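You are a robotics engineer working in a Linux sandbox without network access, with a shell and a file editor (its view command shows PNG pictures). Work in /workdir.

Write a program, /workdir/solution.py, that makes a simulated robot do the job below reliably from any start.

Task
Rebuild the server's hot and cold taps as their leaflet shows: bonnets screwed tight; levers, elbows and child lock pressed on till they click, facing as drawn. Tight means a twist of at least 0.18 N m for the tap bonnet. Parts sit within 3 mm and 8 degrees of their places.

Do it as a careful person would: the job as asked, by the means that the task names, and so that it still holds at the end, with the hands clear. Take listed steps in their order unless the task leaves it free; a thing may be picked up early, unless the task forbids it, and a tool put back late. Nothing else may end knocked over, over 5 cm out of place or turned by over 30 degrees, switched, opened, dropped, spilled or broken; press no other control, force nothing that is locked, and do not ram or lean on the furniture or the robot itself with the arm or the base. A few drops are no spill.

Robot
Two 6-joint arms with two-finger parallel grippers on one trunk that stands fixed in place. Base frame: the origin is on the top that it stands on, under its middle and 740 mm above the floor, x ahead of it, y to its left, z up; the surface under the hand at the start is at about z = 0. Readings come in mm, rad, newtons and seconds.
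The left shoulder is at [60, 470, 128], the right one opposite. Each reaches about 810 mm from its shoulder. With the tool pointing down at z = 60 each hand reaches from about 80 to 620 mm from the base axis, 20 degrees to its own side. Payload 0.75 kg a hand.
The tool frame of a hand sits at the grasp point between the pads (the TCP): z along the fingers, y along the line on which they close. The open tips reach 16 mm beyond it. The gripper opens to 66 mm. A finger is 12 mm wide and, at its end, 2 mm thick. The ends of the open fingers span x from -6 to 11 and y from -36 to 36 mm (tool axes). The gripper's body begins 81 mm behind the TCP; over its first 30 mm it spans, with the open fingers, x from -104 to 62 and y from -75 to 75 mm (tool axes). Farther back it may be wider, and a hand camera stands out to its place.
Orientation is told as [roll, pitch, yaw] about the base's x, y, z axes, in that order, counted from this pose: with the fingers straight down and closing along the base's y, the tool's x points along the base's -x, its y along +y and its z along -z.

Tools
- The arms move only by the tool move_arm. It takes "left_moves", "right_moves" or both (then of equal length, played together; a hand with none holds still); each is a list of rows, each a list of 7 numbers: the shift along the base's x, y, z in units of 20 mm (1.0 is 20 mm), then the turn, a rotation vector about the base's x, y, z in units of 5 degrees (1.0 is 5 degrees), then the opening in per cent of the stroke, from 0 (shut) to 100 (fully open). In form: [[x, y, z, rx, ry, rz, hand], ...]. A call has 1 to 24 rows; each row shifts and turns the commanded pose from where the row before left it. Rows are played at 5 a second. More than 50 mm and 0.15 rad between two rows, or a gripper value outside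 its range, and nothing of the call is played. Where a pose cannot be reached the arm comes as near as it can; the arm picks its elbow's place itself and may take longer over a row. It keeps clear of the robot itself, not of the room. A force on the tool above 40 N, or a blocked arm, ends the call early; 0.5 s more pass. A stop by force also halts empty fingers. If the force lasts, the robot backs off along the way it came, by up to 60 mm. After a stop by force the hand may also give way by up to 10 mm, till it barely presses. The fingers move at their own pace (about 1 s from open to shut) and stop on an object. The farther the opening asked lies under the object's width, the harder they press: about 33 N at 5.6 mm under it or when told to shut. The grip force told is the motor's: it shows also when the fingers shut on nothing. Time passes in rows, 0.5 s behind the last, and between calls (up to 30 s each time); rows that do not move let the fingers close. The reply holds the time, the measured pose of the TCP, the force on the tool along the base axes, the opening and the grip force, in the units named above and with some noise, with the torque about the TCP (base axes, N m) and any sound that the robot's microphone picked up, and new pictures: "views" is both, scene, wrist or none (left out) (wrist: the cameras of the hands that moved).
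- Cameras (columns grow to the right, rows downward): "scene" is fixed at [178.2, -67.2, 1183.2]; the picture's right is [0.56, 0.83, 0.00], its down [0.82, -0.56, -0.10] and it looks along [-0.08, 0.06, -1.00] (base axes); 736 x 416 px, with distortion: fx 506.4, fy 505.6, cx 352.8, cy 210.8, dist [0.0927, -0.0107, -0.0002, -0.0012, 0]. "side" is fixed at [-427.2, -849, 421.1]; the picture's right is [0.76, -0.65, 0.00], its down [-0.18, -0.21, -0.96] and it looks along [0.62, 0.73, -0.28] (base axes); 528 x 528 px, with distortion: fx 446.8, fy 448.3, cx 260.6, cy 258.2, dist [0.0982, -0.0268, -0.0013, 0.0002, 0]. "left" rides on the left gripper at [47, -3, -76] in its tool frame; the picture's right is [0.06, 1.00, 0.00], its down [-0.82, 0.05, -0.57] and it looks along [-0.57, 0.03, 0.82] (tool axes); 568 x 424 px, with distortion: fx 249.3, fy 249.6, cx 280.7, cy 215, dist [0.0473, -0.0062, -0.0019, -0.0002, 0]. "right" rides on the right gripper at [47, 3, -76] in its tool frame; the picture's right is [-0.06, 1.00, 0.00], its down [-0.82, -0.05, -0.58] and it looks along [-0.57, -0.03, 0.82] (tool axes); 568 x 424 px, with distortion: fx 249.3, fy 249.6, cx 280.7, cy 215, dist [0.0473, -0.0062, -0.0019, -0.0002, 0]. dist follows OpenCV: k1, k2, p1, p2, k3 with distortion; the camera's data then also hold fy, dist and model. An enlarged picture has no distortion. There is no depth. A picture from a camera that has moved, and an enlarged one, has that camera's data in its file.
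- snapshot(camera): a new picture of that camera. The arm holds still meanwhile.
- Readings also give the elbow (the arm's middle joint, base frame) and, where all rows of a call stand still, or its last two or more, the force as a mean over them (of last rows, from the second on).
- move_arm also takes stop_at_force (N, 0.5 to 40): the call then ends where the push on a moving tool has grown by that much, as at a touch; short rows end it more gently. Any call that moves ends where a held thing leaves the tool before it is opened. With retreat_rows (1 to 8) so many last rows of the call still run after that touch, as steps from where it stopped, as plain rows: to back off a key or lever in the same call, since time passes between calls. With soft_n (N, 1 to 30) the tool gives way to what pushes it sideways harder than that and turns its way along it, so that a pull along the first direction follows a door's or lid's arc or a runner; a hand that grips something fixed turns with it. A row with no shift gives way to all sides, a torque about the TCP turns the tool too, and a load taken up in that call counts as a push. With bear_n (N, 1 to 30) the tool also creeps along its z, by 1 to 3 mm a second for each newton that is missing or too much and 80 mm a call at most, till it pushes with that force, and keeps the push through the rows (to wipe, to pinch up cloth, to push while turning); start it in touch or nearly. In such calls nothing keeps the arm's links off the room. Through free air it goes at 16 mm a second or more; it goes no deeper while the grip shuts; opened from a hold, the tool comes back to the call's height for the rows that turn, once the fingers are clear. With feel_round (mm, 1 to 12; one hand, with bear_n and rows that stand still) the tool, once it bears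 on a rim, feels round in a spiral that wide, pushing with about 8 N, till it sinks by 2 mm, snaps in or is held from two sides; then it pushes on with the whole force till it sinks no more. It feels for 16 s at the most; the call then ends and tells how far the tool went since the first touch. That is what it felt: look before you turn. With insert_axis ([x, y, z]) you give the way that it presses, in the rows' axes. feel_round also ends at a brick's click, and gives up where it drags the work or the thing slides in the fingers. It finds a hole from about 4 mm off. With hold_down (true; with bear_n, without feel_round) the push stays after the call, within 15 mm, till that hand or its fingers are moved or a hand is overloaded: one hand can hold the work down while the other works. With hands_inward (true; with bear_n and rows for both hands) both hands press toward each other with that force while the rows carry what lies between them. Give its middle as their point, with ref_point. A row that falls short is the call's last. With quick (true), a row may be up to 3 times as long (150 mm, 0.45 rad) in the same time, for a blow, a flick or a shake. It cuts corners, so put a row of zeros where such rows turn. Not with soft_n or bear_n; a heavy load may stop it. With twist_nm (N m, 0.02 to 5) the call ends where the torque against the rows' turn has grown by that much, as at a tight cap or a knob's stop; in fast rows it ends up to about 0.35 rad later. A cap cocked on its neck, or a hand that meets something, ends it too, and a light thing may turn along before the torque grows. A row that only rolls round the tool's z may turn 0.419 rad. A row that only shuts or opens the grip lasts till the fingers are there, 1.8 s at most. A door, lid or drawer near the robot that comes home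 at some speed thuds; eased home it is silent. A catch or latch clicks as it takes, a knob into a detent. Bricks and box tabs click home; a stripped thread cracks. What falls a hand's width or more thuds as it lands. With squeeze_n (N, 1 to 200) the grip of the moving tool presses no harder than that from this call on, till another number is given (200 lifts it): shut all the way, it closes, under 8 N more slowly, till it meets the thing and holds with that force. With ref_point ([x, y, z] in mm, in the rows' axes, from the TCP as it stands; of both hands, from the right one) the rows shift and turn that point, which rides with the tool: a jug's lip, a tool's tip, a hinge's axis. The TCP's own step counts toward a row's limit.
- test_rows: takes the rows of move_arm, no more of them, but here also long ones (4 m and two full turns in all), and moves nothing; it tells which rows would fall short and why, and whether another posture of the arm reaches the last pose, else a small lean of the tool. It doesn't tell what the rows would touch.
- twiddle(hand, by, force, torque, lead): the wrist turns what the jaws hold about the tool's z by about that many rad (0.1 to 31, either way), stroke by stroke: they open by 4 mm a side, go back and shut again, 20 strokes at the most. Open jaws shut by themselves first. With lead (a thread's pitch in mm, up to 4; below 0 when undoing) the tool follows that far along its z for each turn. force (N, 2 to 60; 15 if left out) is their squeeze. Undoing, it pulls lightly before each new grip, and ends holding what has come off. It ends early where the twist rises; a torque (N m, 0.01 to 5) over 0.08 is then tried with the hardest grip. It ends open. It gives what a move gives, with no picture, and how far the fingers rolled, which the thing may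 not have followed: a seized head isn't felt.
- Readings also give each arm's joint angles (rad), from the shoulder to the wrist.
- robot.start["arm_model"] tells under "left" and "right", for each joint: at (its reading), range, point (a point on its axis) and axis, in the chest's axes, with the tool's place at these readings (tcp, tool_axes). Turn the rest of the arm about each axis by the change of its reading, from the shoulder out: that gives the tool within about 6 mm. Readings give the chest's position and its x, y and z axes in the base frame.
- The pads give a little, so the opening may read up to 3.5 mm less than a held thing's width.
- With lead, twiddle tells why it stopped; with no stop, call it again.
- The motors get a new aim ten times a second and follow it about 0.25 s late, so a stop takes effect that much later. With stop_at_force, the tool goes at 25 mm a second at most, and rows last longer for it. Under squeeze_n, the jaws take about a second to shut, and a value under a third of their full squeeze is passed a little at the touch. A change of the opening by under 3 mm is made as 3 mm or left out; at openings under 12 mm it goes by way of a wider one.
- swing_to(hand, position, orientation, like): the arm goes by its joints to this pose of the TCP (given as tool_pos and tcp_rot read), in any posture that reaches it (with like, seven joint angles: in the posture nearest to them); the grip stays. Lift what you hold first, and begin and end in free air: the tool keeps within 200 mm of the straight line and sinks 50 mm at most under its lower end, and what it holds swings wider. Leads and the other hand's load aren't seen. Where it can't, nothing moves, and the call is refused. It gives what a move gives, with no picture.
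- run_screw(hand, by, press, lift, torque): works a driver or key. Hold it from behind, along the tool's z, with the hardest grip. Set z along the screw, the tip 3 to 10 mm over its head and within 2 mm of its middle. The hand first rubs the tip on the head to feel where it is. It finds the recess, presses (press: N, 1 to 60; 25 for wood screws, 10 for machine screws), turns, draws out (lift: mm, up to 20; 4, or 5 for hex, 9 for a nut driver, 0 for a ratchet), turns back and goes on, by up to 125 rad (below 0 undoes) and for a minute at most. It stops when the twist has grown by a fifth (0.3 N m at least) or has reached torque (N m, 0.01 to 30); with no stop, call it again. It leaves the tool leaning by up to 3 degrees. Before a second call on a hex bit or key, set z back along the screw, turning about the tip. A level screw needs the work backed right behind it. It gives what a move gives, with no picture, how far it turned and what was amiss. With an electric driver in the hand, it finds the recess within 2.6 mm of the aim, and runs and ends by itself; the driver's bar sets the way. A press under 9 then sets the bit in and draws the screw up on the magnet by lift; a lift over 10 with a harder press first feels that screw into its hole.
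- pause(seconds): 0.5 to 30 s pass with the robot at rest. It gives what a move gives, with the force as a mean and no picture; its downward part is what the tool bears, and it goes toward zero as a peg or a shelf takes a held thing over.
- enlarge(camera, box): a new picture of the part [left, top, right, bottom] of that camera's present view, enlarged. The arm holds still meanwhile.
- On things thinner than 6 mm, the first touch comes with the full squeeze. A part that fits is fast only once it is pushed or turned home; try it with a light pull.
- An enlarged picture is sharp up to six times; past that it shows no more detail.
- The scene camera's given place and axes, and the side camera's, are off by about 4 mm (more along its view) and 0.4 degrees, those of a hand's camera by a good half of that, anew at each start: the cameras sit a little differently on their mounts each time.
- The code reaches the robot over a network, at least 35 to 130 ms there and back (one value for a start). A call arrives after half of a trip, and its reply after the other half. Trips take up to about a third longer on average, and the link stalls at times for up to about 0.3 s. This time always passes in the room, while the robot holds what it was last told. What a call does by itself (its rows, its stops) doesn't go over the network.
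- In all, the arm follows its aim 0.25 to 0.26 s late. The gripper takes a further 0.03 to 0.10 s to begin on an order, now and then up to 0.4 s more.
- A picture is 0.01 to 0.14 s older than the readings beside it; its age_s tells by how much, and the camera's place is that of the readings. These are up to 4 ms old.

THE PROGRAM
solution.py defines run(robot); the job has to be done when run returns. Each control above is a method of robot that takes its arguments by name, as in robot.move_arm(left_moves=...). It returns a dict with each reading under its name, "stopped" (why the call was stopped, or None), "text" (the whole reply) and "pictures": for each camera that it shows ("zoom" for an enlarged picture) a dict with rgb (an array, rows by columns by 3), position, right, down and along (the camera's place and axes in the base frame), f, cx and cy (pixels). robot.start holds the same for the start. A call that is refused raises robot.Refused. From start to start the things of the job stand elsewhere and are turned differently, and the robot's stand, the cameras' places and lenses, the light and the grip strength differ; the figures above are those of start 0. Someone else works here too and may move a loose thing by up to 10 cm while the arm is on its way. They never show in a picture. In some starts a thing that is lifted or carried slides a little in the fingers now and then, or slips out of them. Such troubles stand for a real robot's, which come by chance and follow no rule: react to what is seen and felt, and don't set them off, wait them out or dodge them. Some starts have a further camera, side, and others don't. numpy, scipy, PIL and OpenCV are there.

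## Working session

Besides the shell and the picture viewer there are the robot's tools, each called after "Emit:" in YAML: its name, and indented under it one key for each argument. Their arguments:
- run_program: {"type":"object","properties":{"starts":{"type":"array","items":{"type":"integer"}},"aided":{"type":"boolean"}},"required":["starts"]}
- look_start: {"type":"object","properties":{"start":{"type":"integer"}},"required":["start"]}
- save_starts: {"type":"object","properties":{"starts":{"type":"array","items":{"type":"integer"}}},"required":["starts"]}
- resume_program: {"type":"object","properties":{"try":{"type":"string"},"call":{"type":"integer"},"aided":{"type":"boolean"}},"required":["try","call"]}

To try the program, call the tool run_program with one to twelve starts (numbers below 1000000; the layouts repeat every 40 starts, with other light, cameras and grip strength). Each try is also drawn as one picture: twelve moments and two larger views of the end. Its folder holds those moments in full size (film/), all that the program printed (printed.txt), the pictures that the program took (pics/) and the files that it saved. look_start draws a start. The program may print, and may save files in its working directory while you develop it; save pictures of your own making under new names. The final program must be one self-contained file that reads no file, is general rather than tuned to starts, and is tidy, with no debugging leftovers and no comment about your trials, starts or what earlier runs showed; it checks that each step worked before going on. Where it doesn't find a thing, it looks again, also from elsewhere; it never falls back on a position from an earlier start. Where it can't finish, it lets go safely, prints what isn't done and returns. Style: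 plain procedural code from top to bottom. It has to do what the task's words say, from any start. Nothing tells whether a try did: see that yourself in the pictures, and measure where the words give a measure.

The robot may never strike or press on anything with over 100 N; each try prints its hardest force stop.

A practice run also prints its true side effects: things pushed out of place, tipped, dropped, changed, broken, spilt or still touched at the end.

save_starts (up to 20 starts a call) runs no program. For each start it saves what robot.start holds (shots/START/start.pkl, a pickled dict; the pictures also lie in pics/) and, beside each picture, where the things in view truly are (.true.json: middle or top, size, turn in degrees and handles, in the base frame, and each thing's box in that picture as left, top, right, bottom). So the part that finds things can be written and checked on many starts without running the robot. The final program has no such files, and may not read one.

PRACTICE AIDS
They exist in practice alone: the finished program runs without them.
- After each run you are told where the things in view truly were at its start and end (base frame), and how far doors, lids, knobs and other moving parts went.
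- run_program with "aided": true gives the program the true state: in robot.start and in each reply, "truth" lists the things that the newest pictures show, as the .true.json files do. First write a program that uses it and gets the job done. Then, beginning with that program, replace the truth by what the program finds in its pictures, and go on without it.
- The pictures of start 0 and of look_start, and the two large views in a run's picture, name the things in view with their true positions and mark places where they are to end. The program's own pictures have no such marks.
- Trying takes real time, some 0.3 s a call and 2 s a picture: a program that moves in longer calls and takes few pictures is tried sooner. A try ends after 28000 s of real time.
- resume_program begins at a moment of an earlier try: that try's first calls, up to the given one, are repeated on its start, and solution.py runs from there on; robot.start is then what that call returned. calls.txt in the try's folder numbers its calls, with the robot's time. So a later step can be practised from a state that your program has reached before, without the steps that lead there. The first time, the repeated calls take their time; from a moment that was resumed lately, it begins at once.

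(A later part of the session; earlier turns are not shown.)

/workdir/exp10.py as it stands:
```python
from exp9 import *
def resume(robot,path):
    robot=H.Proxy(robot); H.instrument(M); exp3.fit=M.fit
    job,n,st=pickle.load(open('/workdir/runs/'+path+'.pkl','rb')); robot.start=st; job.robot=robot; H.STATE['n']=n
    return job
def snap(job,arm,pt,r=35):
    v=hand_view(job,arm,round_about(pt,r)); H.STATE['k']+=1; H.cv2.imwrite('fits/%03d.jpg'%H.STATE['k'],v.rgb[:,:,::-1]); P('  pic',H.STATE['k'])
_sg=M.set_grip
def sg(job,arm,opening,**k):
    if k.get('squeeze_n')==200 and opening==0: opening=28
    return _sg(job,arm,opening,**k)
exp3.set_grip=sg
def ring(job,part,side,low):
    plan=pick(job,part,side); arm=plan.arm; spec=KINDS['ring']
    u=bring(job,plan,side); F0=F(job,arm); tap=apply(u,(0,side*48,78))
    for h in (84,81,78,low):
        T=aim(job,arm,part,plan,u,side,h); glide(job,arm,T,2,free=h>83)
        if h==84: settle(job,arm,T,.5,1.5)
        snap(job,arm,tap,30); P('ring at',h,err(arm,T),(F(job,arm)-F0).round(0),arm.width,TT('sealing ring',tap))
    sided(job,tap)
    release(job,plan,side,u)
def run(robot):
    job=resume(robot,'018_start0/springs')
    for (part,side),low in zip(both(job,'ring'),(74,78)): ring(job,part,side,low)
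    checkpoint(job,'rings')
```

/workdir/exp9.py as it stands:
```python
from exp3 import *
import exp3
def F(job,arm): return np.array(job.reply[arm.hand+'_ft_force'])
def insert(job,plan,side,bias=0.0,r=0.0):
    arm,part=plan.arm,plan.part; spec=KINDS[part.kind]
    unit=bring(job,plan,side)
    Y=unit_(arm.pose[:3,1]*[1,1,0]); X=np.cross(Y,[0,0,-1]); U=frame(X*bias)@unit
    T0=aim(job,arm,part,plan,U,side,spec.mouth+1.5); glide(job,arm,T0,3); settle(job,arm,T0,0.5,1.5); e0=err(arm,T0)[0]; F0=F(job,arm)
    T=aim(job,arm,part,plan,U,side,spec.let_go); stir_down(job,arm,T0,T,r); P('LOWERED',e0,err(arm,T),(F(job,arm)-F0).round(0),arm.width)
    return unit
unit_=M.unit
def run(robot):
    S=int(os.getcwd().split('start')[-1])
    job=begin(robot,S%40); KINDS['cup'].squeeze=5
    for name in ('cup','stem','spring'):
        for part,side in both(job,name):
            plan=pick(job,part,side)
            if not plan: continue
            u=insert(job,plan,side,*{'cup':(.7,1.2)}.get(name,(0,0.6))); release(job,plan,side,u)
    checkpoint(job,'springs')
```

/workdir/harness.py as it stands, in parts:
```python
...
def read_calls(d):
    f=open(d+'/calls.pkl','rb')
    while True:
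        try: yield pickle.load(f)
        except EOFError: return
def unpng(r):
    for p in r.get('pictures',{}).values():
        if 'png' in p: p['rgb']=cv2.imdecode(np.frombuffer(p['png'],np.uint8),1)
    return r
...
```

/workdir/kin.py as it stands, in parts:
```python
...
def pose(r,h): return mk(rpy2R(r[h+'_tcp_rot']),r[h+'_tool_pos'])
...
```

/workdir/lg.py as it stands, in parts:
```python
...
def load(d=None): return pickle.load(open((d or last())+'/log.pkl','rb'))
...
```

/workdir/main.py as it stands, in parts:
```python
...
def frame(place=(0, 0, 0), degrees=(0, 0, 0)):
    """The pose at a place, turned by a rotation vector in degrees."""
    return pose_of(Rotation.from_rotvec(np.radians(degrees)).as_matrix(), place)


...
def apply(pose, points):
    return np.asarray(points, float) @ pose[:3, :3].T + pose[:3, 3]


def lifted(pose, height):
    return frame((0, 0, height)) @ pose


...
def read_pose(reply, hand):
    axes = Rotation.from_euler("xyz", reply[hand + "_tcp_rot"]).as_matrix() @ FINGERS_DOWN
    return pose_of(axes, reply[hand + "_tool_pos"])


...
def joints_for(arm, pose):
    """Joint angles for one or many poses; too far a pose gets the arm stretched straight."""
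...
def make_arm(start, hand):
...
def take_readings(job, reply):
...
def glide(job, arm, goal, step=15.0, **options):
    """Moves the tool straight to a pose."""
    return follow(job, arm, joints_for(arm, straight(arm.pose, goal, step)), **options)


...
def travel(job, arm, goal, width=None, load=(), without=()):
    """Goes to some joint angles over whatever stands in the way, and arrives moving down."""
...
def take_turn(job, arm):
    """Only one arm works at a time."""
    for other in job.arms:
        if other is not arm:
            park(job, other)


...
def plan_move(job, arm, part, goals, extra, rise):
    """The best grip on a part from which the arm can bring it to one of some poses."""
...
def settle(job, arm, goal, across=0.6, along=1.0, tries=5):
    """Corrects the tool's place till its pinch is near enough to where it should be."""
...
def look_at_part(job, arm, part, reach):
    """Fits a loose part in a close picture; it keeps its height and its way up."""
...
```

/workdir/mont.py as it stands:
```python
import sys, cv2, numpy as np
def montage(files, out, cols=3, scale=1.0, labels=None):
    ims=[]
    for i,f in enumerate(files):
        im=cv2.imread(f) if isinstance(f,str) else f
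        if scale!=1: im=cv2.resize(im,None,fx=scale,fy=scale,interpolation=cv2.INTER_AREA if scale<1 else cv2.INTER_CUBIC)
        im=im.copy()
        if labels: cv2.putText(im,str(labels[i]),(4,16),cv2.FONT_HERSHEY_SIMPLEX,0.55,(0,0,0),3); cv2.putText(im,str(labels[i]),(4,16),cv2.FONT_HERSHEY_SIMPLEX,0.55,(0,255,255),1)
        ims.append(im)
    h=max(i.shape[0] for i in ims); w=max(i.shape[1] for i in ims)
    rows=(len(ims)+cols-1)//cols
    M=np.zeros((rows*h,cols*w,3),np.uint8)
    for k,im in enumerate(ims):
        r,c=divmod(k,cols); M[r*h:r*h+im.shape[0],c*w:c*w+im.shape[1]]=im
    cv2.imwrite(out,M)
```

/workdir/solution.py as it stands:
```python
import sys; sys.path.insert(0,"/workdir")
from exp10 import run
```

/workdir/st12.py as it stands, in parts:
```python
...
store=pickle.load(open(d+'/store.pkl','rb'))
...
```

View /workdir/tmp/a.png

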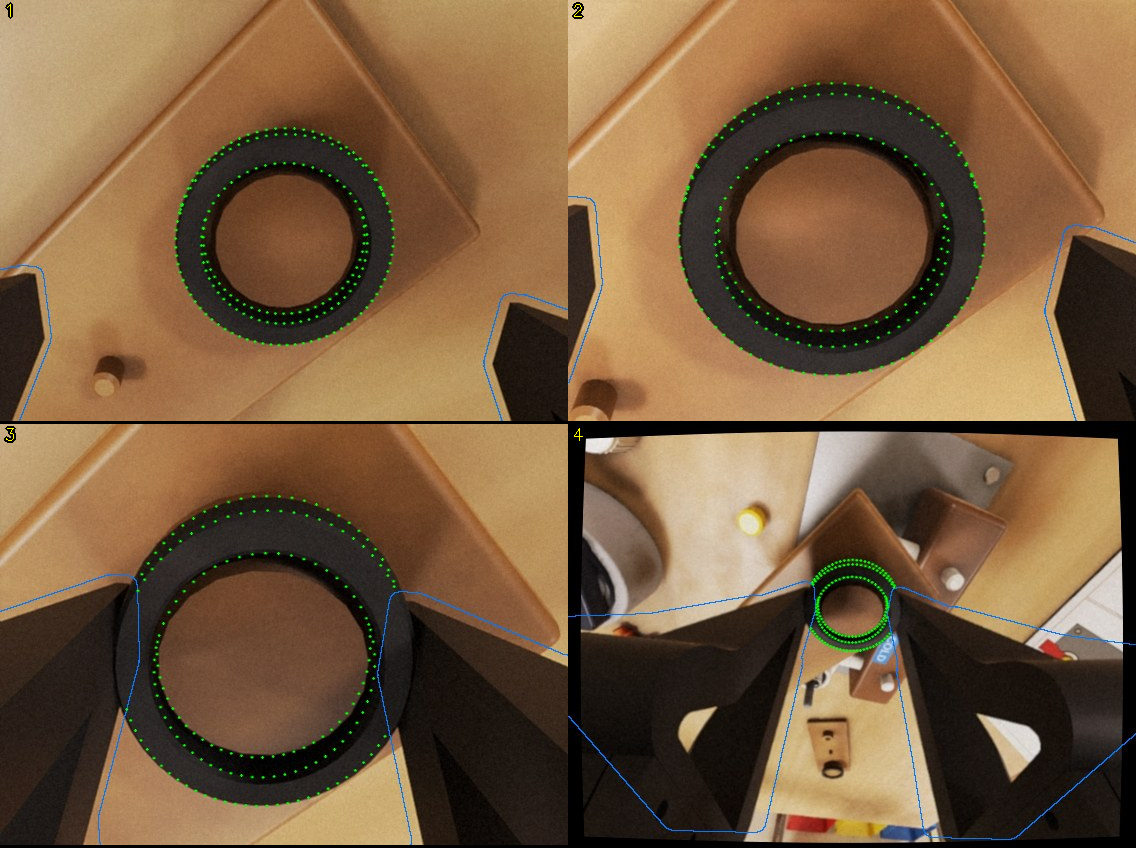

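```bash
cd /workdir && cat exp5.py; for d in runs/013_* runs/014_*; do echo $d; grep -hvE "fit[0-9]|adjust" $d/out.txt | cut -c1-330 | head -24; done; grep -h RING runs/015_start40/out.txt
```

```text
from exp3 import *
import exp3
def sided(job,P0,k=6):
    if 'side' in job.robot.start['pictures']: exp3.sided(job,P0,k)
def probe(job,plan,side,offs):
    arm,part=plan.arm,plan.part; spec=KINDS[part.kind]; shape=SHAPES[part.kind]
    unit=bring(job,plan,side)
    for ox,oy in offs:
        Y=arm.pose[:3,1]*[1,1,0]; Y/=norm(Y); X=np.cross(Y,[0,0,-1]); U=frame(X*ox+Y*oy)@unit
        T=aim(job,arm,part,plan,U,side,spec.mouth+2); glide(job,arm,T,3); settle(job,arm,T,0.4,1.5); e0=err(arm,T)[0]; F0=np.array(job.reply[arm.hand+'_ft_force'])
        T=aim(job,arm,part,plan,U,side,spec.let_go); glide(job,arm,T,2,free=False); e=err(arm,T)[0]; F=np.array(job.reply[arm.hand+'_ft_force']); h0=part.held
        tap=apply(unit,(spec.x,side*TAP_Y,80))
        view=hand_view(job,arm,round_about(apply(arm.pose@part.held,middle_of(shape)),28))
        f=M.fit(view,held_shape(arm,part),arm.pose@part.held,arm.pose@frame(PINCH),(2,.3,3,2,8,2),widths=(12,9,6,4,2.5,1.5,1,1),step=.6,screens=placed(UNIT,unit))
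        P('PROBE',part.kind,(ox,oy),'miss',np.round([e0@X+ox,e0@Y+oy],1),'after',np.round([e@X+ox,e@Y+oy,e[2]],1),'dF',(F-F0).round(0),'w',arm.width,TT(FULL(part.kind),tap))
        if (ox,oy)==offs[-1]: break
        if abs(arm.width-plan.way.width)>6: break
        glide(job,arm,aim(job,arm,part,plan,unit,side,spec.mouth+4),4)
        view=hand_view(job,arm,np.vstack([round_about(tap,36),round_about(apply(arm.pose@part.held,middle_of(shape)),22)]))
        if f.quality>.4: part.held=inv(arm.pose)@f.pose if False else part.held
        look_in_hand(job,arm,part,view,2.5); look_in_hand(job,arm,part,view,1)
        unit=M.fit(view,UNIT,job.unit,frame(tap),(3,3,1.5,.4,.4,.4),step=1.0,screens=placed(shape,arm.pose@part.held)).pose
    release(job,plan,side,unit)
def run(robot):
    S=int(os.getcwd().split('start')[-1]); V=S//40
    job=begin(robot,S%40); exp3.sided=lambda *a:None
    KINDS['cup'].squeeze=(2,4,8,4)[V]; KINDS['ring'].squeeze=(1,2,4,8)[V]
    OFF={('cup',1):[(0,0),(1,0),(-1,0),(2,0),(-2,0),(0,0)],('cup',-1):[(0,1),(0,-1),(0,2),(0,-2),(0,0)]}
    for name in ('cup','stem','spring','ring','bonnet'):
        for part,side in both(job,name):
            plan=pick(job,part,side)
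            if not plan: continue
            if abs(plan.arm.width-plan.way.width)>15: P('LOST'); return
            probe(job,plan,side,OFF.get((name,side),[(0,0)]) if V<3 else [(0,0)])
        checkpoint(job,name)
        if name=='ring': break
runs/013_start0
  52.0 #22 == cup 1 left cost 0.5 0.0 lean 0.0 [-1.47  0.2   2.02 -0.    0.92 -0.05] [-1.22  0.23  1.7   0.    1.21  0.08]
  60.5 #26 over [-0.3  0.2 -0.5] 0.1
  61.7 #28 down [ 0.5 -0.   1.8] 0.5
  64.2 #31 settled [-0.1  0.3  0.4] 0.5
  65.8 #32 grip 18.6 1.6 [0.2 0.6 0.6] 0.4
  67.3 #33 lifted 18.6 1.9
  67.3 #34 truth [([97.0, 118.0, 40.0], -170.0, 0, [30.0, 50.0])] est [101.3 119.1  39.2]
  69.5 #35 at 96.0 [2.2 0.8 0.4] 0.4 18.6
  70.9 #37 at 86.0 [-0.1  0.2  0.2] 0.2 18.6
  78.0 #46 PROBE cup (0, 0) miss [0.1 0.2] after [ 0.8 -0.6 -0.2] dF [0. 7. 6.] w 18.6 [([191.0, 88.0, 83.0], -163.0, 3, [72.0, 93.0])]
  81.2 #49 RESULT cup [([192.0, 88.0, 60.0], -162.0, 0, [50.0, 70.0])] tap [197.8  90.1]
  81.2 #49 == cup -1 left cost 0.8 0.2 lean 7.5 [-1.44  0.61  1.35 -0.1   1.27 -0.78] [-1.29  0.65  1.03  0.    1.6   0.02]
  86.5 #52 over [ 1.7  0.8 -0.6] 0.3
  88.0 #54 down [-0.2 -0.2  0.9] 0.1
  88.0 #54 settled [-0.2 -0.2  0.9] 0.1
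  89.4 #55 grip 18.2 2.0 [-0.9  1.2 -1.8] 0.2
  90.8 #56 lifted 18.2 2.6
  90.8 #57 truth [([100.0, -6.0, 40.0], 145.0, 0, [30.0, 50.0])] est [106.1  -4.8  38.8]
  93.7 #58 at 96.0 [-2.   1.2  1.1] 0.8 18.2
  95.0 #60 at 86.0 [ 0.3 -0.2 -0.5] 0.2 18.2
 101.4 #68 PROBE cup (0, 1) miss [-0.1  1. ] after [0.2 0.  0.3] dF [-2.  8.  5.] w 18.2 [([192.0, -8.0, 84.0], 106.0, 5, [73.0, 95.0])]
 106.2 #73 PROBE cup (0, -1) miss [ 0.3 -0.9] after [ 0.3 -0.8  0.4] dF [  3. -12.   4.] w 18.2 [([191.0, -8.0, 84.0], 105.0, 1, [74.0, 94.0])]
 111.0 #78 PROBE cup (0, 2) miss [0.1 1.8] after [ 1.1  1.1 -2. ] dF [  5. -17.   8.] w 18.1 [([193.0, -8.0, 82.0], 100.0, 1, [72.0, 93.0])]
 116.7 #84 PROBE cup (0, -2) miss [-0.1 -1.6] after [-0.4 -1.   3. ] dF [-3. 14.  4.] w 18.2 [([191.0, -7.0, 88.0], 101.0, 22, [75.0, 101.0])]
runs/013_start120
  52.4 #23 == cup 1 left cost 0.5 0.0 lean 0.0 [-1.47  0.2   2.02  0.    0.92 -0.05] [-1.23  0.23  1.7   0.    1.21  0.08]
  60.9 #27 over [-0.1 -0.1 -1.6] 0.3
  62.0 #29 down [0.6 1.1 1.6] 0.2
  62.9 #30 settled [ 0.3 -0.6 -0.3] 0.1
  65.0 #31 grip 16.8 3.8 [ 0.  -3.2  0.1] 0.5
  66.4 #32 lifted 16.9 3.5
  66.4 #33 truth [([95.0, 118.0, 42.0], -171.0, 0, [31.0, 52.0])] est [ 98.4 120.   41.6]
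  68.8 #34 at 96.0 [0.1 1.4 0.3] 0.4 16.9
  70.1 #36 at 86.0 [-0.1 -0.2  0.8] 0.3 16.9
  74.7 #42 PROBE cup (0, 0) miss [0.  0.2] after [ 0.2 -0.7  3.3] dF [-1. -1. 15.] w 16.9 [([191.0, 88.0, 88.0], -165.0, 11, [76.0, 100.0])]
  77.8 #45 RESULT cup [([192.0, 90.0, 86.0], -165.0, 21, [73.0, 99.0])] tap [195.8  90.7]
  77.8 #45 == cup -1 left cost 0.8 0.2 lean 7.5 [-1.44  0.61  1.35 -0.1   1.27 -0.78] [-1.29  0.64  1.04  0.    1.59  0.01]
  83.0 #48 over [ 1.4  0.7 -1.7] 0.2
  84.1 #50 down [ 0.1 -0.6  1.5] 0.3
  86.5 #53 settled [-0.7  0.2  0.4] 0.2
  88.3 #54 grip 17.6 3.4 [-0.5 -0.1 -0.6] 0.3
  89.7 #55 lifted 17.4 3.3
  89.7 #56 truth [([101.0, -6.0, 37.0], 144.0, 0, [27.0, 47.0])] est [105.1  -3.9  36.7]
  92.5 #57 at 96.0 [-0.9  0.6  2.1] 0.8 17.4
  94.1 #59 at 86.0 [ 0.4  0.6 -1.7] 0.2 17.4
 100.9 #68 PROBE cup (0, 0) miss [-1.3 -1.6] after [ 1.1  0.7 -0.3] dF [ 1. -6.  3.] w 17.4 [([192.0, -7.0, 83.0], 105.0, 0, [73.0, 93.0])]
 104.4 #71 RESULT cup [([192.0, -8.0, 60.0], 105.0, 0, [50.0, 70.0])] tap [196.   -5.3]
 104.4 #71 CHECKPOINT cup 71
 104.4 #71 == stem 1 left cost 0.1 0.0 lean 0.0 [-0.74  0.31  1.78 -0.    1.05  0.07] [-1.23  0.22  1.69  0.    1.22  0.08]
runs/013_start40
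  49.9 #22 == cup 1 left cost 0.5 0.0 lean 0.0 [-1.47  0.2   2.02  0.    0.92 -0.05] [-1.23  0.23  1.7  -0.    1.21  0.08]
  58.8 #26 over [ 1.1  1.  -1.3] 0.4
  59.9 #28 down [-0.4  0.6  2.7] 0.2
  60.7 #29 settled [-0.4 -0.  -0.4] 0.2
  62.1 #30 grip 17.6 2.7 [-0.3  0.5 -1.5] 0.2
  63.5 #31 lifted 17.4 2.8
  63.5 #32 truth [([96.0, 117.0, 42.0], -170.0, 0, [32.0, 52.0])] est [ 99.8 119.1  42.1]
  65.6 #33 at 96.0 [ 0.1  1.  -0.5] 0.5 17.4
  67.0 #35 at 86.0 [ 0.9 -0.6 -1. ] 0.3 17.4
  72.1 #42 PROBE cup (0, 0) miss [ 0.1 -0.2] after [-0.2 -0.9  2.8] dF [ 2. -4.  8.] w 17.4 [([191.0, 89.0, 87.0], -163.0, 13, [75.0, 99.0])]
  75.1 #45 RESULT cup [([192.0, 88.0, 60.0], -160.0, 0, [50.0, 70.0])] tap [196.4  90.5]
  75.1 #45 == cup -1 left cost 0.8 0.2 lean 7.5 [-1.44  0.61  1.35 -0.1   1.27 -0.78] [-1.29  0.65  1.03  0.    1.59  0.01]
  80.2 #48 over [0.1 0.1 0.6] 0.2
  81.5 #50 down [ 0.4 -0.7  0.5] 0.2
  81.5 #50 settled [ 0.4 -0.7  0.5] 0.2
  83.8 #51 grip 15.3 2.5 [ 0.5 -0.7 -0.4] 0.1
  85.2 #52 lifted 16.2 5.1
  85.2 #53 truth [([99.0, -4.0, 36.0], 144.0, 1, [26.0, 47.0])] est [104.1  -2.5  36.3]
  87.9 #54 at 96.0 [-0.1  0.5  2.2] 0.8 16.2
  89.4 #56 at 86.0 [ 0.4 -0.  -3.5] 0.3 16.2
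  93.2 #61 PROBE cup (0, 1) miss [0.1 1.2] after [0.9 0.9 2.9] dF [  6. -16.  13.] w 16.4 [([193.0, -7.0, 88.0], 108.0, 11, [76.0, 100.0])]
 101.9 #71 PROBE cup (0, -1) miss [ 0.9 -2.1] after [-0.3  0.1  1. ] dF [  7. -20.   1.] w 16.2 [([192.0, -9.0, 84.0], 108.0, 3, [73.0, 94.0])]
 109.0 #79 PROBE cup (0, 2) miss [-0.   1.8] after [ 0.4  1.1 -1. ] dF [ 2. -6.  4.] w 16.2 [([193.0, -8.0, 83.0], 110.0, 10, [72.0, 95.0])]
 116.0 #87 PROBE cup (0, -2) miss [-0.  -1.9] after [-0.5 -2.   7.7] dF [ 10. -38.  11.] w 16.2 [([190.0, -11.0, 92.0], 111.0, 5, [81.0, 103.0])]
runs/013_start80
  50.5 #23 == cup 1 left cost 0.5 0.0 lean 0.0 [-1.47  0.2   2.02  0.    0.92 -0.05] [-1.22  0.23  1.7   0.    1.21  0.08]
  58.8 #27 over [ 1.2  0.1 -0.6] 0.3
  59.9 #29 down [ 0.7 -0.4  1.5] 0.5
  63.7 #34 settled [-0.2  1.2 -0.8] 0.4
  65.3 #35 grip 16.8 4.7 [-0.3  1.1 -0.5] 0.4
  66.7 #36 lifted 16.5 5.0
  66.7 #37 truth [([95.0, 118.0, 40.0], -171.0, 0, [30.0, 50.0])] est [ 99.6 120.3  41.2]
  68.8 #38 at 96.0 [ 0.5  0.9 -0.3] 0.2 16.5
  70.0 #40 at 86.0 [ 1.3 -0.3 -0.3] 0.4 16.5
  76.7 #49 PROBE cup (0, 0) miss [-1.2 -0. ] after [ 2.3 -0.   1.2] dF [-1.  5. 12.] w 16.8 [([192.0, 90.0, 86.0], -165.0, 22, [73.0, 99.0])]
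  79.6 #52 RESULT cup [([192.0, 90.0, 86.0], -165.0, 22, [73.0, 99.0])] tap [197.3  90.5]
  79.6 #52 == cup -1 left cost 0.8 0.2 lean 7.5 [-1.44  0.61  1.35 -0.1   1.27 -0.78] [-1.29  0.65  1.03  0.    1.59  0.02]
  84.4 #55 over [-0.5  0.8 -1.1] 0.3
  85.6 #57 down [ 0.8 -0.1  1.1] 0.4
  86.4 #58 settled [ 0.5  0.6 -0.1] 0.1
  88.1 #59 grip 16.5 7.6 [-0.2  0.8 -0.7] 0.2
  89.5 #60 lifted 16.0 6.5
  89.5 #61 truth [([100.0, -5.0, 38.0], 144.0, 0, [28.0, 48.0])] est [105.3  -3.3  38.5]
  92.2 #62 at 96.0 [-1.2 -0.7  2.2] 1.1 16.0
  93.5 #64 at 86.0 [ 1.1  1.1 -1.1] 0.2 16.0
 100.3 #73 PROBE cup (0, 1) miss [1.3 0.7] after [0.3 1.4 3.1] dF [  5. -17.   8.] w 16.0 [([193.0, -8.0, 86.0], 105.0, 0, [76.0, 96.0])]
 108.5 #83 PROBE cup (0, -1) miss [ 2.6 -0.9] after [-1.5 -0.3  3.3] dF [-2. 11.  6.] w 16.0 [([192.0, -9.0, 88.0], 108.0, 22, [74.0, 101.0])]
 114.3 #90 PROBE cup (0, 2) miss [0.3 2.1] after [-2.8  1.1  0.3] dF [  4. -16.   8.] w 16.0 [([193.0, -9.0, 86.0], 107.0, 38, [72.0, 100.0])]
 122.6 #100 PROBE cup (0, -2) miss [-0.1 -2.5] after [-0.7 -1.3  3.2] dF [  7. -19.  11.] w 16.0 [([190.0, -8.0, 89.0], 107.0, 39, [75.0, 103.0])]
runs/014_start0
  61.4 #28   <move_arm> {} stopped in row 3 (left hand): the held thing left the tool [cmd=meas]
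  61.4 #29 RING ('pos', 33.5) -3 err [ 0.  -0.3 -0.9] (35.2, 9.9) (32.5, 0.5) (32.5, 0.5) False [([233.0, 348.0, 26.0], -78.0, 1, [23.0, 29.0])] pinch [235.3 351.1  27.5]
  69.7 #36   <move_arm> {'squeeze_n': 200} stopped in row 1 (left hand): the held thing left the tool [cmd=meas]
  71.1 #37   <move_arm> {} stopped in row 2 (left hand): the held thing left the tool [cmd=meas]
  71.1 #38 RING ('pos', 33.5) -1 err [-0.1 -0.7  0.9] (34.7, 8.0) (32.3, 0.1) (32.3, 0.1) False [([232.0, 349.0, 21.0], -79.0, 0, [18.0, 23.0])] pinch [234.6 350.9  27.4]
  79.9 #45   <move_arm> {} stopped in row 3 (left hand): the held thing left the tool [cmd=meas]
  79.9 #46 RING ('pos', 33.5) 1 err [ 0.   0.2 -0.1] (35.4, 10.3) (32.3, 0.2) (32.3, 0.2) False [([233.0, 348.0, 21.0], -77.0, 0, [18.0, 23.0])] pinch [234.1 351.5  31.5]
 100.0 #58   <move_arm> {} stopped in row 3 (right hand): the held thing left the tool [cmd=meas]
 100.0 #59 RING ('pos', 31.5) -3 err [-0.2 -0.2 -0.1] (35.0, 19.2) (31.7, 7.6) (31.7, 7.6) False [([288.0, -285.0, 32.0], -69.0, 7, [26.0, 38.0])] pinch [ 295.7 -282.6   28. ]
 109.5 #67   <move_arm> {} stopped in row 3 (right hand): the held thing left the tool [cmd=meas]
 109.5 #68 RING ('pos', 31.5) -1 err [-0.4  0.1 -0.1] (35.0, 18.6) (31.4, 6.8) (31.4, 6.8) False [([288.0, -285.0, 32.0], -67.0, 1, [29.0, 35.0])] pinch [ 296.9 -282.5   29.2]
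 121.3 #79 RING ('pos', 31.5) 1 err [0.  0.7 0.4] (31.7, 1.1) (31.4, 0.0) (31.4, 0.0) True [([289.0, -286.0, 21.0], -71.0, 0, [18.0, 23.0])] pinch [ 293.5 -282.6   36.6]
runs/014_start40
  62.9 #32 RING ('pos', 35) -3 err [ 0.3 -0.6  0.4] (35.3, 0.5) (35.3, 0.8) (35.1, 0.7) True [([230.0, 351.0, 31.0], -78.0, 0, [29.0, 34.0])] pinch [231.2 353.8  31.4]
  87.6 #48   <move_arm> {} stopped in row 6 (right hand): the held thing left the tool [cmd=meas]
  87.6 #49 RING ('sq', 3) -3 err [ 0.3  0.8 -0. ] (31.9, 13.8) (15.1, 0.1) (15.1, 0.1) False [([286.0, -286.0, 21.0], -69.0, 0, [18.0, 23.0])] pinch [ 295.7 -282.5   45.3]
 100.5 #61   <move_arm> {} stopped in row 5 (right hand): the held thing left the tool [cmd=meas]
 100.5 #62 RING ('sq', 3) -1 err [-0.3  0.7  0.4] (32.5, 6.7) (10.7, 0.1) (10.7, 0.1) False [([287.0, -286.0, 21.0], -69.0, 0, [18.0, 23.0])] pinch [ 297.4 -282.2   43.3]
 109.6 #69   <move_arm> {'squeeze_n': 3} stopped in row 1 (right hand): the held thing left the tool [cmd=meas]
 111.6 #70   <move_arm> {} stopped in row 5 (right hand): the held thing left the tool [cmd=meas]
 111.6 #71 RING ('sq', 3) 1 err [-0.8 -1.6 -2.5] (33.8, 12.4) (12.6, 0.1) (12.6, 0.1) False [([288.0, -286.0, 21.0], -70.0, 0, [18.0, 23.0])] pinch [ 296.8 -281.9   42.7]
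runs/014_start80
  64.5 #33   <move_arm> {} stopped in row 5 (left hand): the held thing left the tool [cmd=meas]
  64.5 #34 RING ('sq', 1) -3 err [ 2.6 -0.3  1.2] (33.3, 0.7) (0.0, 25.6) (0.0, 25.6) False [([232.0, 350.0, 21.0], -80.0, 0, [18.0, 23.0])] pinch [235.1 352.6  43.2]
  76.6 #45 RING ('sq', 1) -1 err [-0.7 -0.6 -0.3] (35.8, 0.3) (35.8, 0.8) (35.8, 0.2) True [([229.0, 350.0, 36.0], -80.0, 1, [33.0, 39.0])] pinch [230.8 354.   33.2]
  91.1 #56   <move_arm> {} stopped in row 5 (left hand): the held thing left the tool [cmd=meas]
  91.1 #57 RING ('sq', 1) 1 err [-1.1 -0.3 -0.5] (35.6, 3.6) (4.5, 0.1) (4.5, 0.1) False [([232.0, 349.0, 21.0], -78.0, 0, [18.0, 23.0])] pinch [233.5 352.6  43. ]
  70.6 #37 RING 31 [(35.1, 20.9), (35.1, 20.9), (35.1, 21.3), (35.1, 21.4), 'lift', (31.9, 3.7, 19), (32.1, 3.6, 20), (31.9, 3.2, 25), (32.1, 4.5, 34), (30.0, 0.0)] [([191.0, 339.0, 9.0], -153.0, 158, [-2.0, 20.0])] pinch [234.9 351.   36.3]
  99.9 #59 RING 29 [(31.5, 12.9), (31.5, 13.3), (31.5, 13.5), (31.5, 12.7), 'lift', (31.3, 13.2, 18), (31.3, 13.0, 22), (31.3, 12.3, 26), (31.3, 12.8, 35), (31.3, 12.8)] [([285.0, -286.0, 40.0], -68.0, 6, [35.0, 46.0])] pinch [ 293.3 -282.6   37.4]
 119.4 #78 RING 27 [(30.9, 19.3), (30.9, 19.3), (30.9, 19.2), (30.9, 19.7), 'lift', (30.9, 19.1, 18), (30.9, 19.5, 22), (30.9, 19.8, 26), (30.9, 19.1, 36), (30.9, 19.6)] [([287.0, -284.0, 41.0], -68.0, 0, [39.0, 44.0])] pinch [ 295.5 -280.8   37.2]
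 139.3 #96 RING 29 [(34.9, 32.1), (34.9, 31.8), (34.9, 32.2), (34.9, 32.6), 'lift', (31.1, 11.7, 18), (31.1, 11.9, 22), (31.1, 12.1, 25), (31.1, 11.9, 37), (31.1, 11.7)] [([287.0, -283.0, 41.0], -68.0, 0, [38.0, 43.0])] pinch [ 295.7 -279.5   35.9]
```

```bash
cd /workdir && cat st12.py | head -20; python - <<'E'
import pickle,cv2,numpy as np
import harness as H
from mont import montage
st=pickle.load(open('runs/012_start0/store.pkl','rb'))
ns=[s[3] for s in st if s[0]=='ring']; ims=[]
for i,(n,k,r) in enumerate(H.read_calls('runs/012_start0')):
    if i in ns: ims.append(list(H.unpng(r)['pictures'].values())[0]['rgb'][:,:,::-1])
im=cv2.imread('runs/003_start0/pics/006_zoom.png')[90:170,0:180]; ims.append(cv2.resize(im,None,fx=3.1,fy=3.1,interpolation=cv2.INTER_CUBIC))
ims=[(255*(i/255.)**.6).astype(np.uint8) for i in ims]
montage(ims,'tmp/a.png',3,.9)
E
```

```text
import pickle,harness as H,main as M,numpy as np,cv2
from main import *
d='runs/012_start0'
store=pickle.load(open(d+'/store.pkl','rb'))
want={s[3] for s in store}
pics={}
for n,c in enumerate(H.read_calls(d)):
    if n in want: pics[n]=list(H.unpng(c[2])['pictures'].values())[0]
groups={}
for kind,i,pose,n,vp,mask in store:
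    v=make_view(pics[n],vp); v.mask=mask
    groups.setdefault((kind,i),[]).append((v,pose))
G=[(k[0],g[0][1],[x[0] for x in g]) for k,g in groups.items()]
if __name__=='__main__':
    from mont import montage
    import sys
    for i,g in enumerate(G): print(i,g[0],len(g[2]),[round(v.f) for v in g[2]])
    ims=[np.ascontiguousarray(v.rgb[:,:,::-1]) for i in sys.argv[1].split(',') for v in G[int(i)][2]]
    montage(ims,'tmp/a.png',3,1.0,list(range(len(ims))))
```

View /workdir/tmp/a.png

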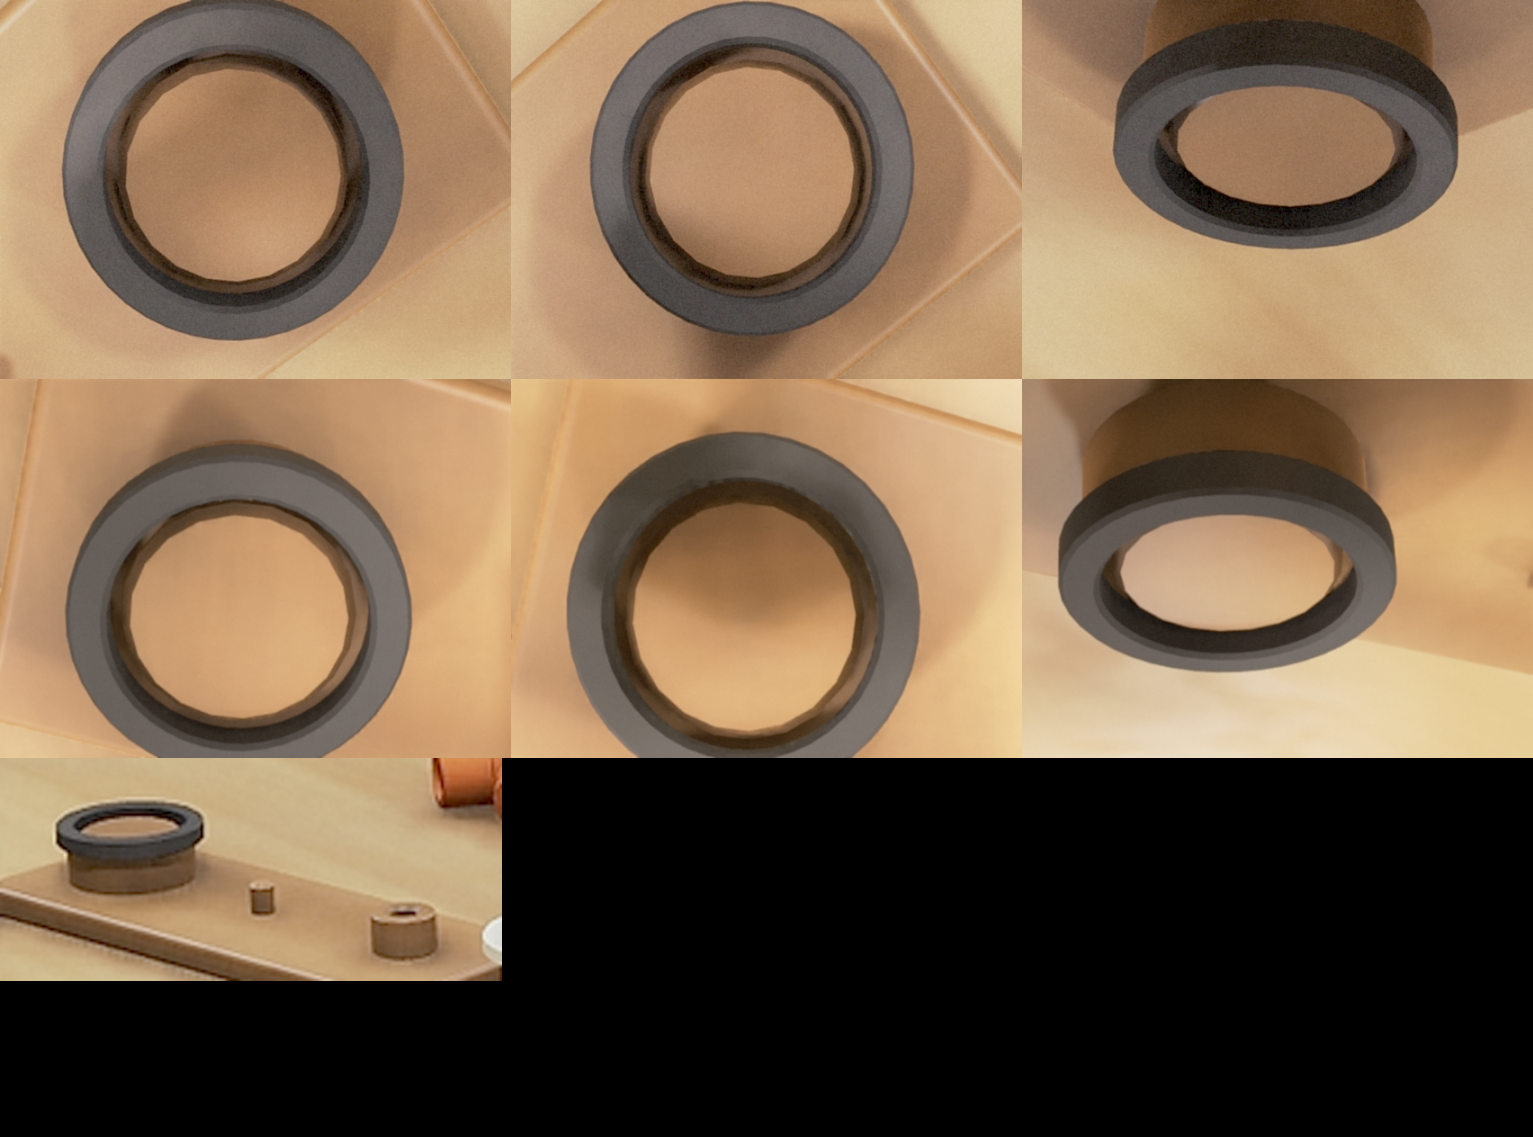

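```bash
cd /workdir && cat > exp11.py <<'E'
from exp10 import *
def rt(arm): 
    t=TT('sealing ring',arm.pose[:3,3])[0]; return t[0],t[2]
def run(robot):
    job=resume(robot,'018_start0/springs')
    rings=[t for t in job.things if t.kind=='ring']
    for i,part in enumerate(rings):
        arm=job.arms[0 if part.pose[1,3]>0 else 1]; take_turn(job,arm)
        plan=plan_move(job,arm,part,part.pose[None],0,30); home=part.pose
        st=lambda:(arm.width,job.reply[arm.hand+'_gripper_force'])
        for w,d in [[(36.5,-2),(36,-2),(35.5,-2),(35,-2),(36,1),(35.5,1)],[(36.5,-5),(36,-5),(35.5,-5),(35,-5),(34.5,-5),(36,-2)]][i]:
            G=frame((0,0,d+3.5))@plan.way.grip
            travel(job,arm,joints_for(arm,lifted(home@plan.way.grip,24)),46)
            H.STATE['quiet']=1; part.pose=home; f=look_at_part(job,arm,part,8); home=part.pose=f.pose; goal=part.pose@G
            if f.quality<.5: P('lost'); break
            glide(job,arm,lifted(goal,1.5),6); settle(job,arm,goal,0.5,0.8)
            _sg(job,arm,w,squeeze_n=200); log=[st()]
            take_readings(job,job.robot.pause(seconds=.6)); log.append(st()); e=err(arm,goal)[0]
            glide(job,arm,lifted(goal,9),1.5); log+=['up',st()]; snap(job,arm,apply(arm.pose,PINCH),28); t=rt(arm)
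            P('RING',w,d,e,log,t,'pinch',apply(arm.pose,PINCH).round(1))
            if t[0][2]>25:
                glide(job,arm,lifted(goal,16),3)
                for w2 in (33,30):
                    _sg(job,arm,w2); take_readings(job,job.robot.pause(seconds=.6)); snap(job,arm,apply(arm.pose,PINCH),28); P('   squeeze',w2,st(),rt(arm),apply(arm.pose,PINCH).round(1))
                glide(job,arm,lifted(goal,5),3)
            _sg(job,arm,46); glide(job,arm,lifted(arm.pose,20),10)
from exp10 import _sg
E
sed -i 's/exp10/exp11/' solution.py
```

```text
(no output)
```

Emit:
resume_program:
  try: "018_start0"
  call: 169
  aided: true

```text
start 0: the program ran to its end; ended at 378 s after 125 calls; force stops 0; side effects: none; picture: runs/020_start0/film.png
truly, at the start (base frame, mm): valve cup middle [96.0, 118.0, 10.0], turned -171.0 degrees; valve stem middle [361.0, 198.0, 26.0], turned 149.0 degrees; valve spring middle [339.0, 261.0, 8.0], turned 134.0 degrees; sealing ring middle [232.0, 350.0, 21.0], turned -78.0 degrees; valve cup middle [100.0, -5.0, 10.0], turned 144.0 degrees; valve stem middle [191.0, -127.0, 26.0], turned -122.0 degrees; valve spring middle [279.0, 195.0, 8.0], turned -139.0 degrees; sealing ring middle [286.0, -285.0, 21.0], turned -69.0 degrees; tap bonnet middle [28.0, 94.0, 12.0], turned 93.0 degrees; red tap lever middle [6.0, -300.0, 13.0], turned -27.0 degrees; inlet elbow middle [350.0, 362.0, 8.0], turned -113.0 degrees; tap bonnet middle [121.0, -113.0, 12.0], turned -75.0 degrees; blue tap lever middle [45.0, 306.0, 10.0], turned -4.0 degrees; inlet elbow middle [22.0, -90.0, 8.0], turned 131.0 degrees; child lock button middle [121.0, 62.0, 7.0], turned 55.0 degrees; tap parts block middle [242.0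, 303.0, 10.0], turned -78.0 degrees
truly, at the end (base frame, mm): valve cup middle [192.0, 88.0, 60.0], turned -170.0 degrees; valve stem middle [192.0, 89.0, 82.0], turned 120.0 degrees; sealing ring middle [242.0, 342.0, 18.0], turned -84.0 degrees; valve cup middle [192.0, -8.0, 60.0], turned 113.0 degrees; valve stem middle [192.0, -8.0, 82.0], turned -120.0 degrees; valve spring middle [193.0, -7.0, 81.0], turned -165.0 degrees; sealing ring middle [283.0, -280.0, 21.0], turned -71.0 degrees; tap bonnet middle [28.0, 94.0, 12.0], turned 93.0 degrees; red tap lever middle [6.0, -300.0, 13.0], turned -27.0 degrees; inlet elbow middle [350.0, 362.0, 8.0], turned -113.0 degrees; tap bonnet middle [121.0, -113.0, 12.0], turned -75.0 degrees; blue tap lever middle [45.0, 306.0, 10.0], turned -4.0 degrees; inlet elbow middle [22.0, -90.0, 8.0], turned 131.0 degrees; child lock button middle [121.0, 62.0, 7.0], turned 55.0 degrees; tap parts block middle [269.0, -240.0, 10.0], turned -69.0 degrees; tap parts block middle [242.0, 303.0, 10.0], turned -78.0 degrees
```

```bash
cd /workdir && grep -v " pic " runs/020_start0/out.txt | cut -c1-230
```

```text
 252.8 #181 RING 36.5 -2 [-0.2  0.7  0.4] [(36.2, 0.1), (36.2, 0.0), 'up', (36.2, 0.0)] ([232.0, 350.0, 21.0], 0) pinch [235.4 351.9  27.1]
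 266.6 #195 RING 36 -2 [ 3.2 -2.2  3.8] [(36.2, 0.0), (36.2, 0.1), 'up', (36.2, 0.1)] ([232.0, 350.0, 21.0], 0) pinch [235.  351.9  26.7]
 280.9 #209 RING 35.5 -2 [-0.4 -0.2 -0.8] [(35.7, 1.8), (35.7, 1.2), 'up', (35.5, 0.9)] ([233.0, 348.0, 32.0], 1) pinch [235.1 351.1  27. ]
 284.4 #213    squeeze 33 (31.7, 0.0) ([233.0, 349.0, 21.0], 0) [235.2 351.6  33.8]
 286.6 #216    squeeze 30 (31.7, 0.0) ([233.0, 349.0, 21.0], 0) [236.  351.5  34.5]
 301.5 #228 RING 35 -2 [ 1.2 -0.6 -0.2] [(34.7, 6.3), (35.0, 0.9), 'up', (34.6, 0.0)] ([233.0, 349.0, 21.0], 0) pinch [235.4 352.3  26.9]
 315.5 #242 RING 36 1 [-2.9  1.7 -1.8] [(35.7, 0.4), (35.7, 0.7), 'up', (35.7, 0.6)] ([238.0, 347.0, 32.0], 1) pinch [236.9 351.7  28.6]
 319.0 #246    squeeze 33 (33.8, 0.1) ([241.0, 344.0, 18.0], 27) [236.  351.2  37.2]
 321.8 #249    squeeze 30 (29.8, 0.1) ([241.0, 344.0, 18.0], 27) [236.5 350.9  37.7]
 328.1 #254 lost
 345.5 #264 RING 36.5 -5 [ 0.7  0.2 -0.1] [(36.2, 0.1), (36.2, 0.2), 'up', (36.2, 0.0)] ([287.0, -285.0, 21.0], 0) pinch [ 296.3 -281.9   25.1]
 355.9 #273 RING 36 -5 [-0.6 -0.7 -0.9] [(36.2, 0.1), (36.2, 0.0), 'up', (36.2, 0.0)] ([287.0, -286.0, 21.0], 0) pinch [ 296.  -282.8   24.2]
 366.7 #282 RING 35.5 -5 [-0.7  0.2 -0.4] [(35.5, 1.4), (35.7, 2.0), 'up', (35.5, 1.1)] ([287.0, -286.0, 31.0], 0) pinch [ 295.3 -283.6   24.2]
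 370.1 #286    squeeze 33 (31.7, 0.0) ([288.0, -286.0, 21.0], 0) [ 297.2 -283.2   31.8]
 372.3 #289    squeeze 30 (31.7, 0.1) ([288.0, -286.0, 21.0], 0) [ 297.7 -283.1   32.4]
 377.6 #294 lost
```

```bash
cd /workdir && cat > jl.py <<'E'
"""joint log: python jl.py run from to hand"""
import sys,harness as H,numpy as np
from main import *
d='runs/'+sys.argv[1]; a,b=int(sys.argv[2]),int(sys.argv[3]); hand=sys.argv[4]; off=int(sys.argv[5]) if len(sys.argv)>5 else 0
import pickle
st=pickle.load(open('shots/0/start.pkl','rb')); arm=make_arm(st,hand); last=None
for i,(n,k,r) in enumerate(H.read_calls(d)):
    i+=off
    if isinstance(r,str): continue
    T=read_pose(r,hand); q=joints_for(arm,T)
    if a<=i<=b and n=='move_arm' and hand+'_moves' in k:
        m=np.array(k[hand+'_moves']); s=m.sum(0)
        print(i,len(m),'cmd',(s[:3]*20).round(1),(s[3:6]*5).round(2),'got',(T[:3,3]-last[0][:3,3]).round(1),'dq',((q-last[1])*1000).round(1),'w',round(m[-1,6]*.66,1),r[hand+'_width'],r[hand+'_ft_force'])
    last=T,q
E
python jl.py 020_start0 183 196 left 169;python jl.py 020_start0 230 242 left 169
```

```text
Traceback (most recent call last):
  File "/workdir/jl.py", line 10, in <module>
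    T=read_pose(r,hand); q=joints_for(arm,T)
  File "/workdir/main.py", line 456, in read_pose
    axes = Rotation.from_euler("xyz", reply[hand + "_tcp_rot"]).as_matrix() @ FINGERS_DOWN
                                      ~~~~~^^^^^^^^^^^^^^^^^^^
KeyError: 'left_tcp_rot'
Traceback (most recent call last):
  File "/workdir/jl.py", line 10, in <module>
    T=read_pose(r,hand); q=joints_for(arm,T)
  File "/workdir/main.py", line 456, in read_pose
    axes = Rotation.from_euler("xyz", reply[hand + "_tcp_rot"]).as_matrix() @ FINGERS_DOWN
                                      ~~~~~^^^^^^^^^^^^^^^^^^^
KeyError: 'left_tcp_rot'
```

```bash
cd /workdir && sed -i "s/if isinstance(r,str): continue/if isinstance(r,str) or hand+'_tcp_rot' not in r: continue/" jl.py; python jl.py 020_start0 183 196 left 169;python jl.py 020_start0 230 242 left 169
```

```text
183 3 cmd [ 0.1 -0.4 21.6] [-0.19 -0.13 -0.1 ] got [-0.5 -0.1 20.1] dq [ -0.1 -57.9 -32.4  -0.5  85.2  -1.6] w 46.0 46.2 [0.3, 0.9, -6.7]
184 4 cmd [ -6.5   5.3 -20.3] [ 1.5   2.59 -0.05] got [ -1.9   1.4 -10.7] dq [  4.   32.4  15.6  -5.3 -28.8  16.8] w 46.0 46.2 [0.5, -0.9, 4.9]
186 4 cmd [  0.8   0.2 -20.1] [-0.07 -0.21  0.64] got [  0.3   0.8 -21.6] dq [  2.1  62.5  35.8  -0.2 -96.4  -4.3] w 46.0 46.2 [-0.1, -0.3, 5.4]
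187 1 cmd [ 3.7 -2.7  7.7] [-1.35 -1.93 -0.39] got [ 1.  -2.3  2.8] dq [  1.4 -14.9   1.9 -11.4  -7.   11.3] w 46.0 46.2 [5.8, -6.0, -1.2]
188 1 cmd [ 0.8  0.1 -5. ] [ 1.49  1.28 -0.15] got [-0.3  1.7 -2.5] dq [ -2.   14.4  -2.8  11.5   4.4 -12. ] w 46.0 46.2 [-4.9, 4.2, -0.7]
189 1 cmd [-0.5  1.2  4. ] [-1.1  -1.29  0.11] got [ 1.1 -0.5  1.4] dq [ 0.5 -7.6  1.   0.5 -4.3  2.3] w 46.0 46.2 [5.4, -5.8, -1.4]
190 1 cmd [ 0.9 -0.9 -4. ] [ 0.83  1.39 -0.02] got [-0.7  0.7 -1.1] dq [ 1.2  5.5 -0.3 -0.3  2.9  1.3] w 46.0 46.2 [-5.6, 2.8, -0.9]
191 1 cmd [ 3.3 -4.   7.5] [-1.41 -2.02 -0.27] got [ 2.1 -2.   2.6] dq [-1.8 -7.  -4.9 -0.7 -1.2 -1.3] w 46.0 46.2 [1.4, 0.3, -5.9]
192 1 cmd [0. 0. 0.] [0. 0. 0.] got [ 0.7 -0.5  1.5] dq [ 0.6 -5.6 -1.3 -1.   0.9  1.3] w 36.0 36.2 [0.4, -1.1, -3.2]
194 5 cmd [-1.   2.1  8.8] [0.26 0.49 0.29] got [-2.3  1.4  6.6] dq [ -0.1 -19.  -11.4   0.6  44.4   3.4] w 36.0 36.2 [-0.8, -0.1, -6.9]
196 1 cmd [0. 0. 0.] [0. 0. 0.] got [0.9 0.2 1. ] dq [ 2.9 -4.8  0.1  0.2 -1.3  1.9] w 46.0 46.2 [0.5, -1.8, -4.4]
230 3 cmd [ 0.3  0.2 22.4] [-0.08 -0.27  0.14] got [ 1.2 -1.  21.1] dq [  1.  -52.6 -40.8  -0.1  89.4   0.7] w 46.0 45.6 [1.2, 0.2, -7.5]
231 4 cmd [ -6.7   5.1 -21.2] [1.37 2.46 0.06] got [ -1.9   2.6 -12. ] dq [  3.7  29.6  23.1   1.  -38.5   7.2] w 46.0 45.6 [-0.1, -0.1, 5.3]
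233 3 cmd [ -1.   -1.2 -17.4] [-0.07 -0.18  0.17] got [  0.1   0.  -17.7] dq [  0.3  50.2  29.9  -2.2 -80.1   0.8] w 46.0 45.6 [1.7, 0.0, 4.9]
234 1 cmd [ 2.8 -1.9  5.9] [-1.   -1.81 -0.06] got [ 0.5 -1.   0.6] dq [-3.  -6.6  3.6  0.2 -9.1 -2.9] w 46.0 45.6 [6.8, -3.0, -1.1]
235 1 cmd [ 1.4 -1.  -3.7] [0.83 1.24 0.06] got [-1.3 -0.2 -2.1] dq [-3.8 10.5 -0.6 -0.5  1.1 -3.5] w 46.0 45.6 [-5.4, 4.0, 0.4]
236 1 cmd [ 4.6 -1.6  7.3] [-1.31 -1.98 -0.03] got [ 2.4 -1.4  2.2] dq [ 0.5 -3.3 -6.6  0.5  1.   0.2] w 46.0 45.6 [-0.5, -1.4, -5.8]
237 1 cmd [-4.7  4.  -3.6] [0.47 0.69 0.09] got [-0.5  1.   0.9] dq [  2.3 -10.7   6.2   0.3  -2.5   0.2] w 46.0 45.6 [6.0, -5.3, -1.3]
238 1 cmd [-4.2  3.  -7.4] [ 1.36  2.07 -0.04] got [-2.3  1.8 -3.1] dq [ 1.7 13.6  0.8 -0.8  6.6  2.1] w 46.0 45.6 [1.4, 0.5, 2.7]
239 1 cmd [0. 0. 0.] [0. 0. 0.] got [-1.2  0.5 -0.7] dq [-0.9  2.6  0.7 -0.2  3.7 -0.9] w 36.0 35.7 [-1.1, 1.4, 2.3]
241 8 cmd [ 8.4 -5.7 20. ] [-1.72 -2.54 -0.06] got [ 4.4 -2.3 11.8] dq [  3.6 -33.5 -20.4  -0.6  30.8   0.1] w 36.0 35.7 [0.5, -0.2, -6.0]
```

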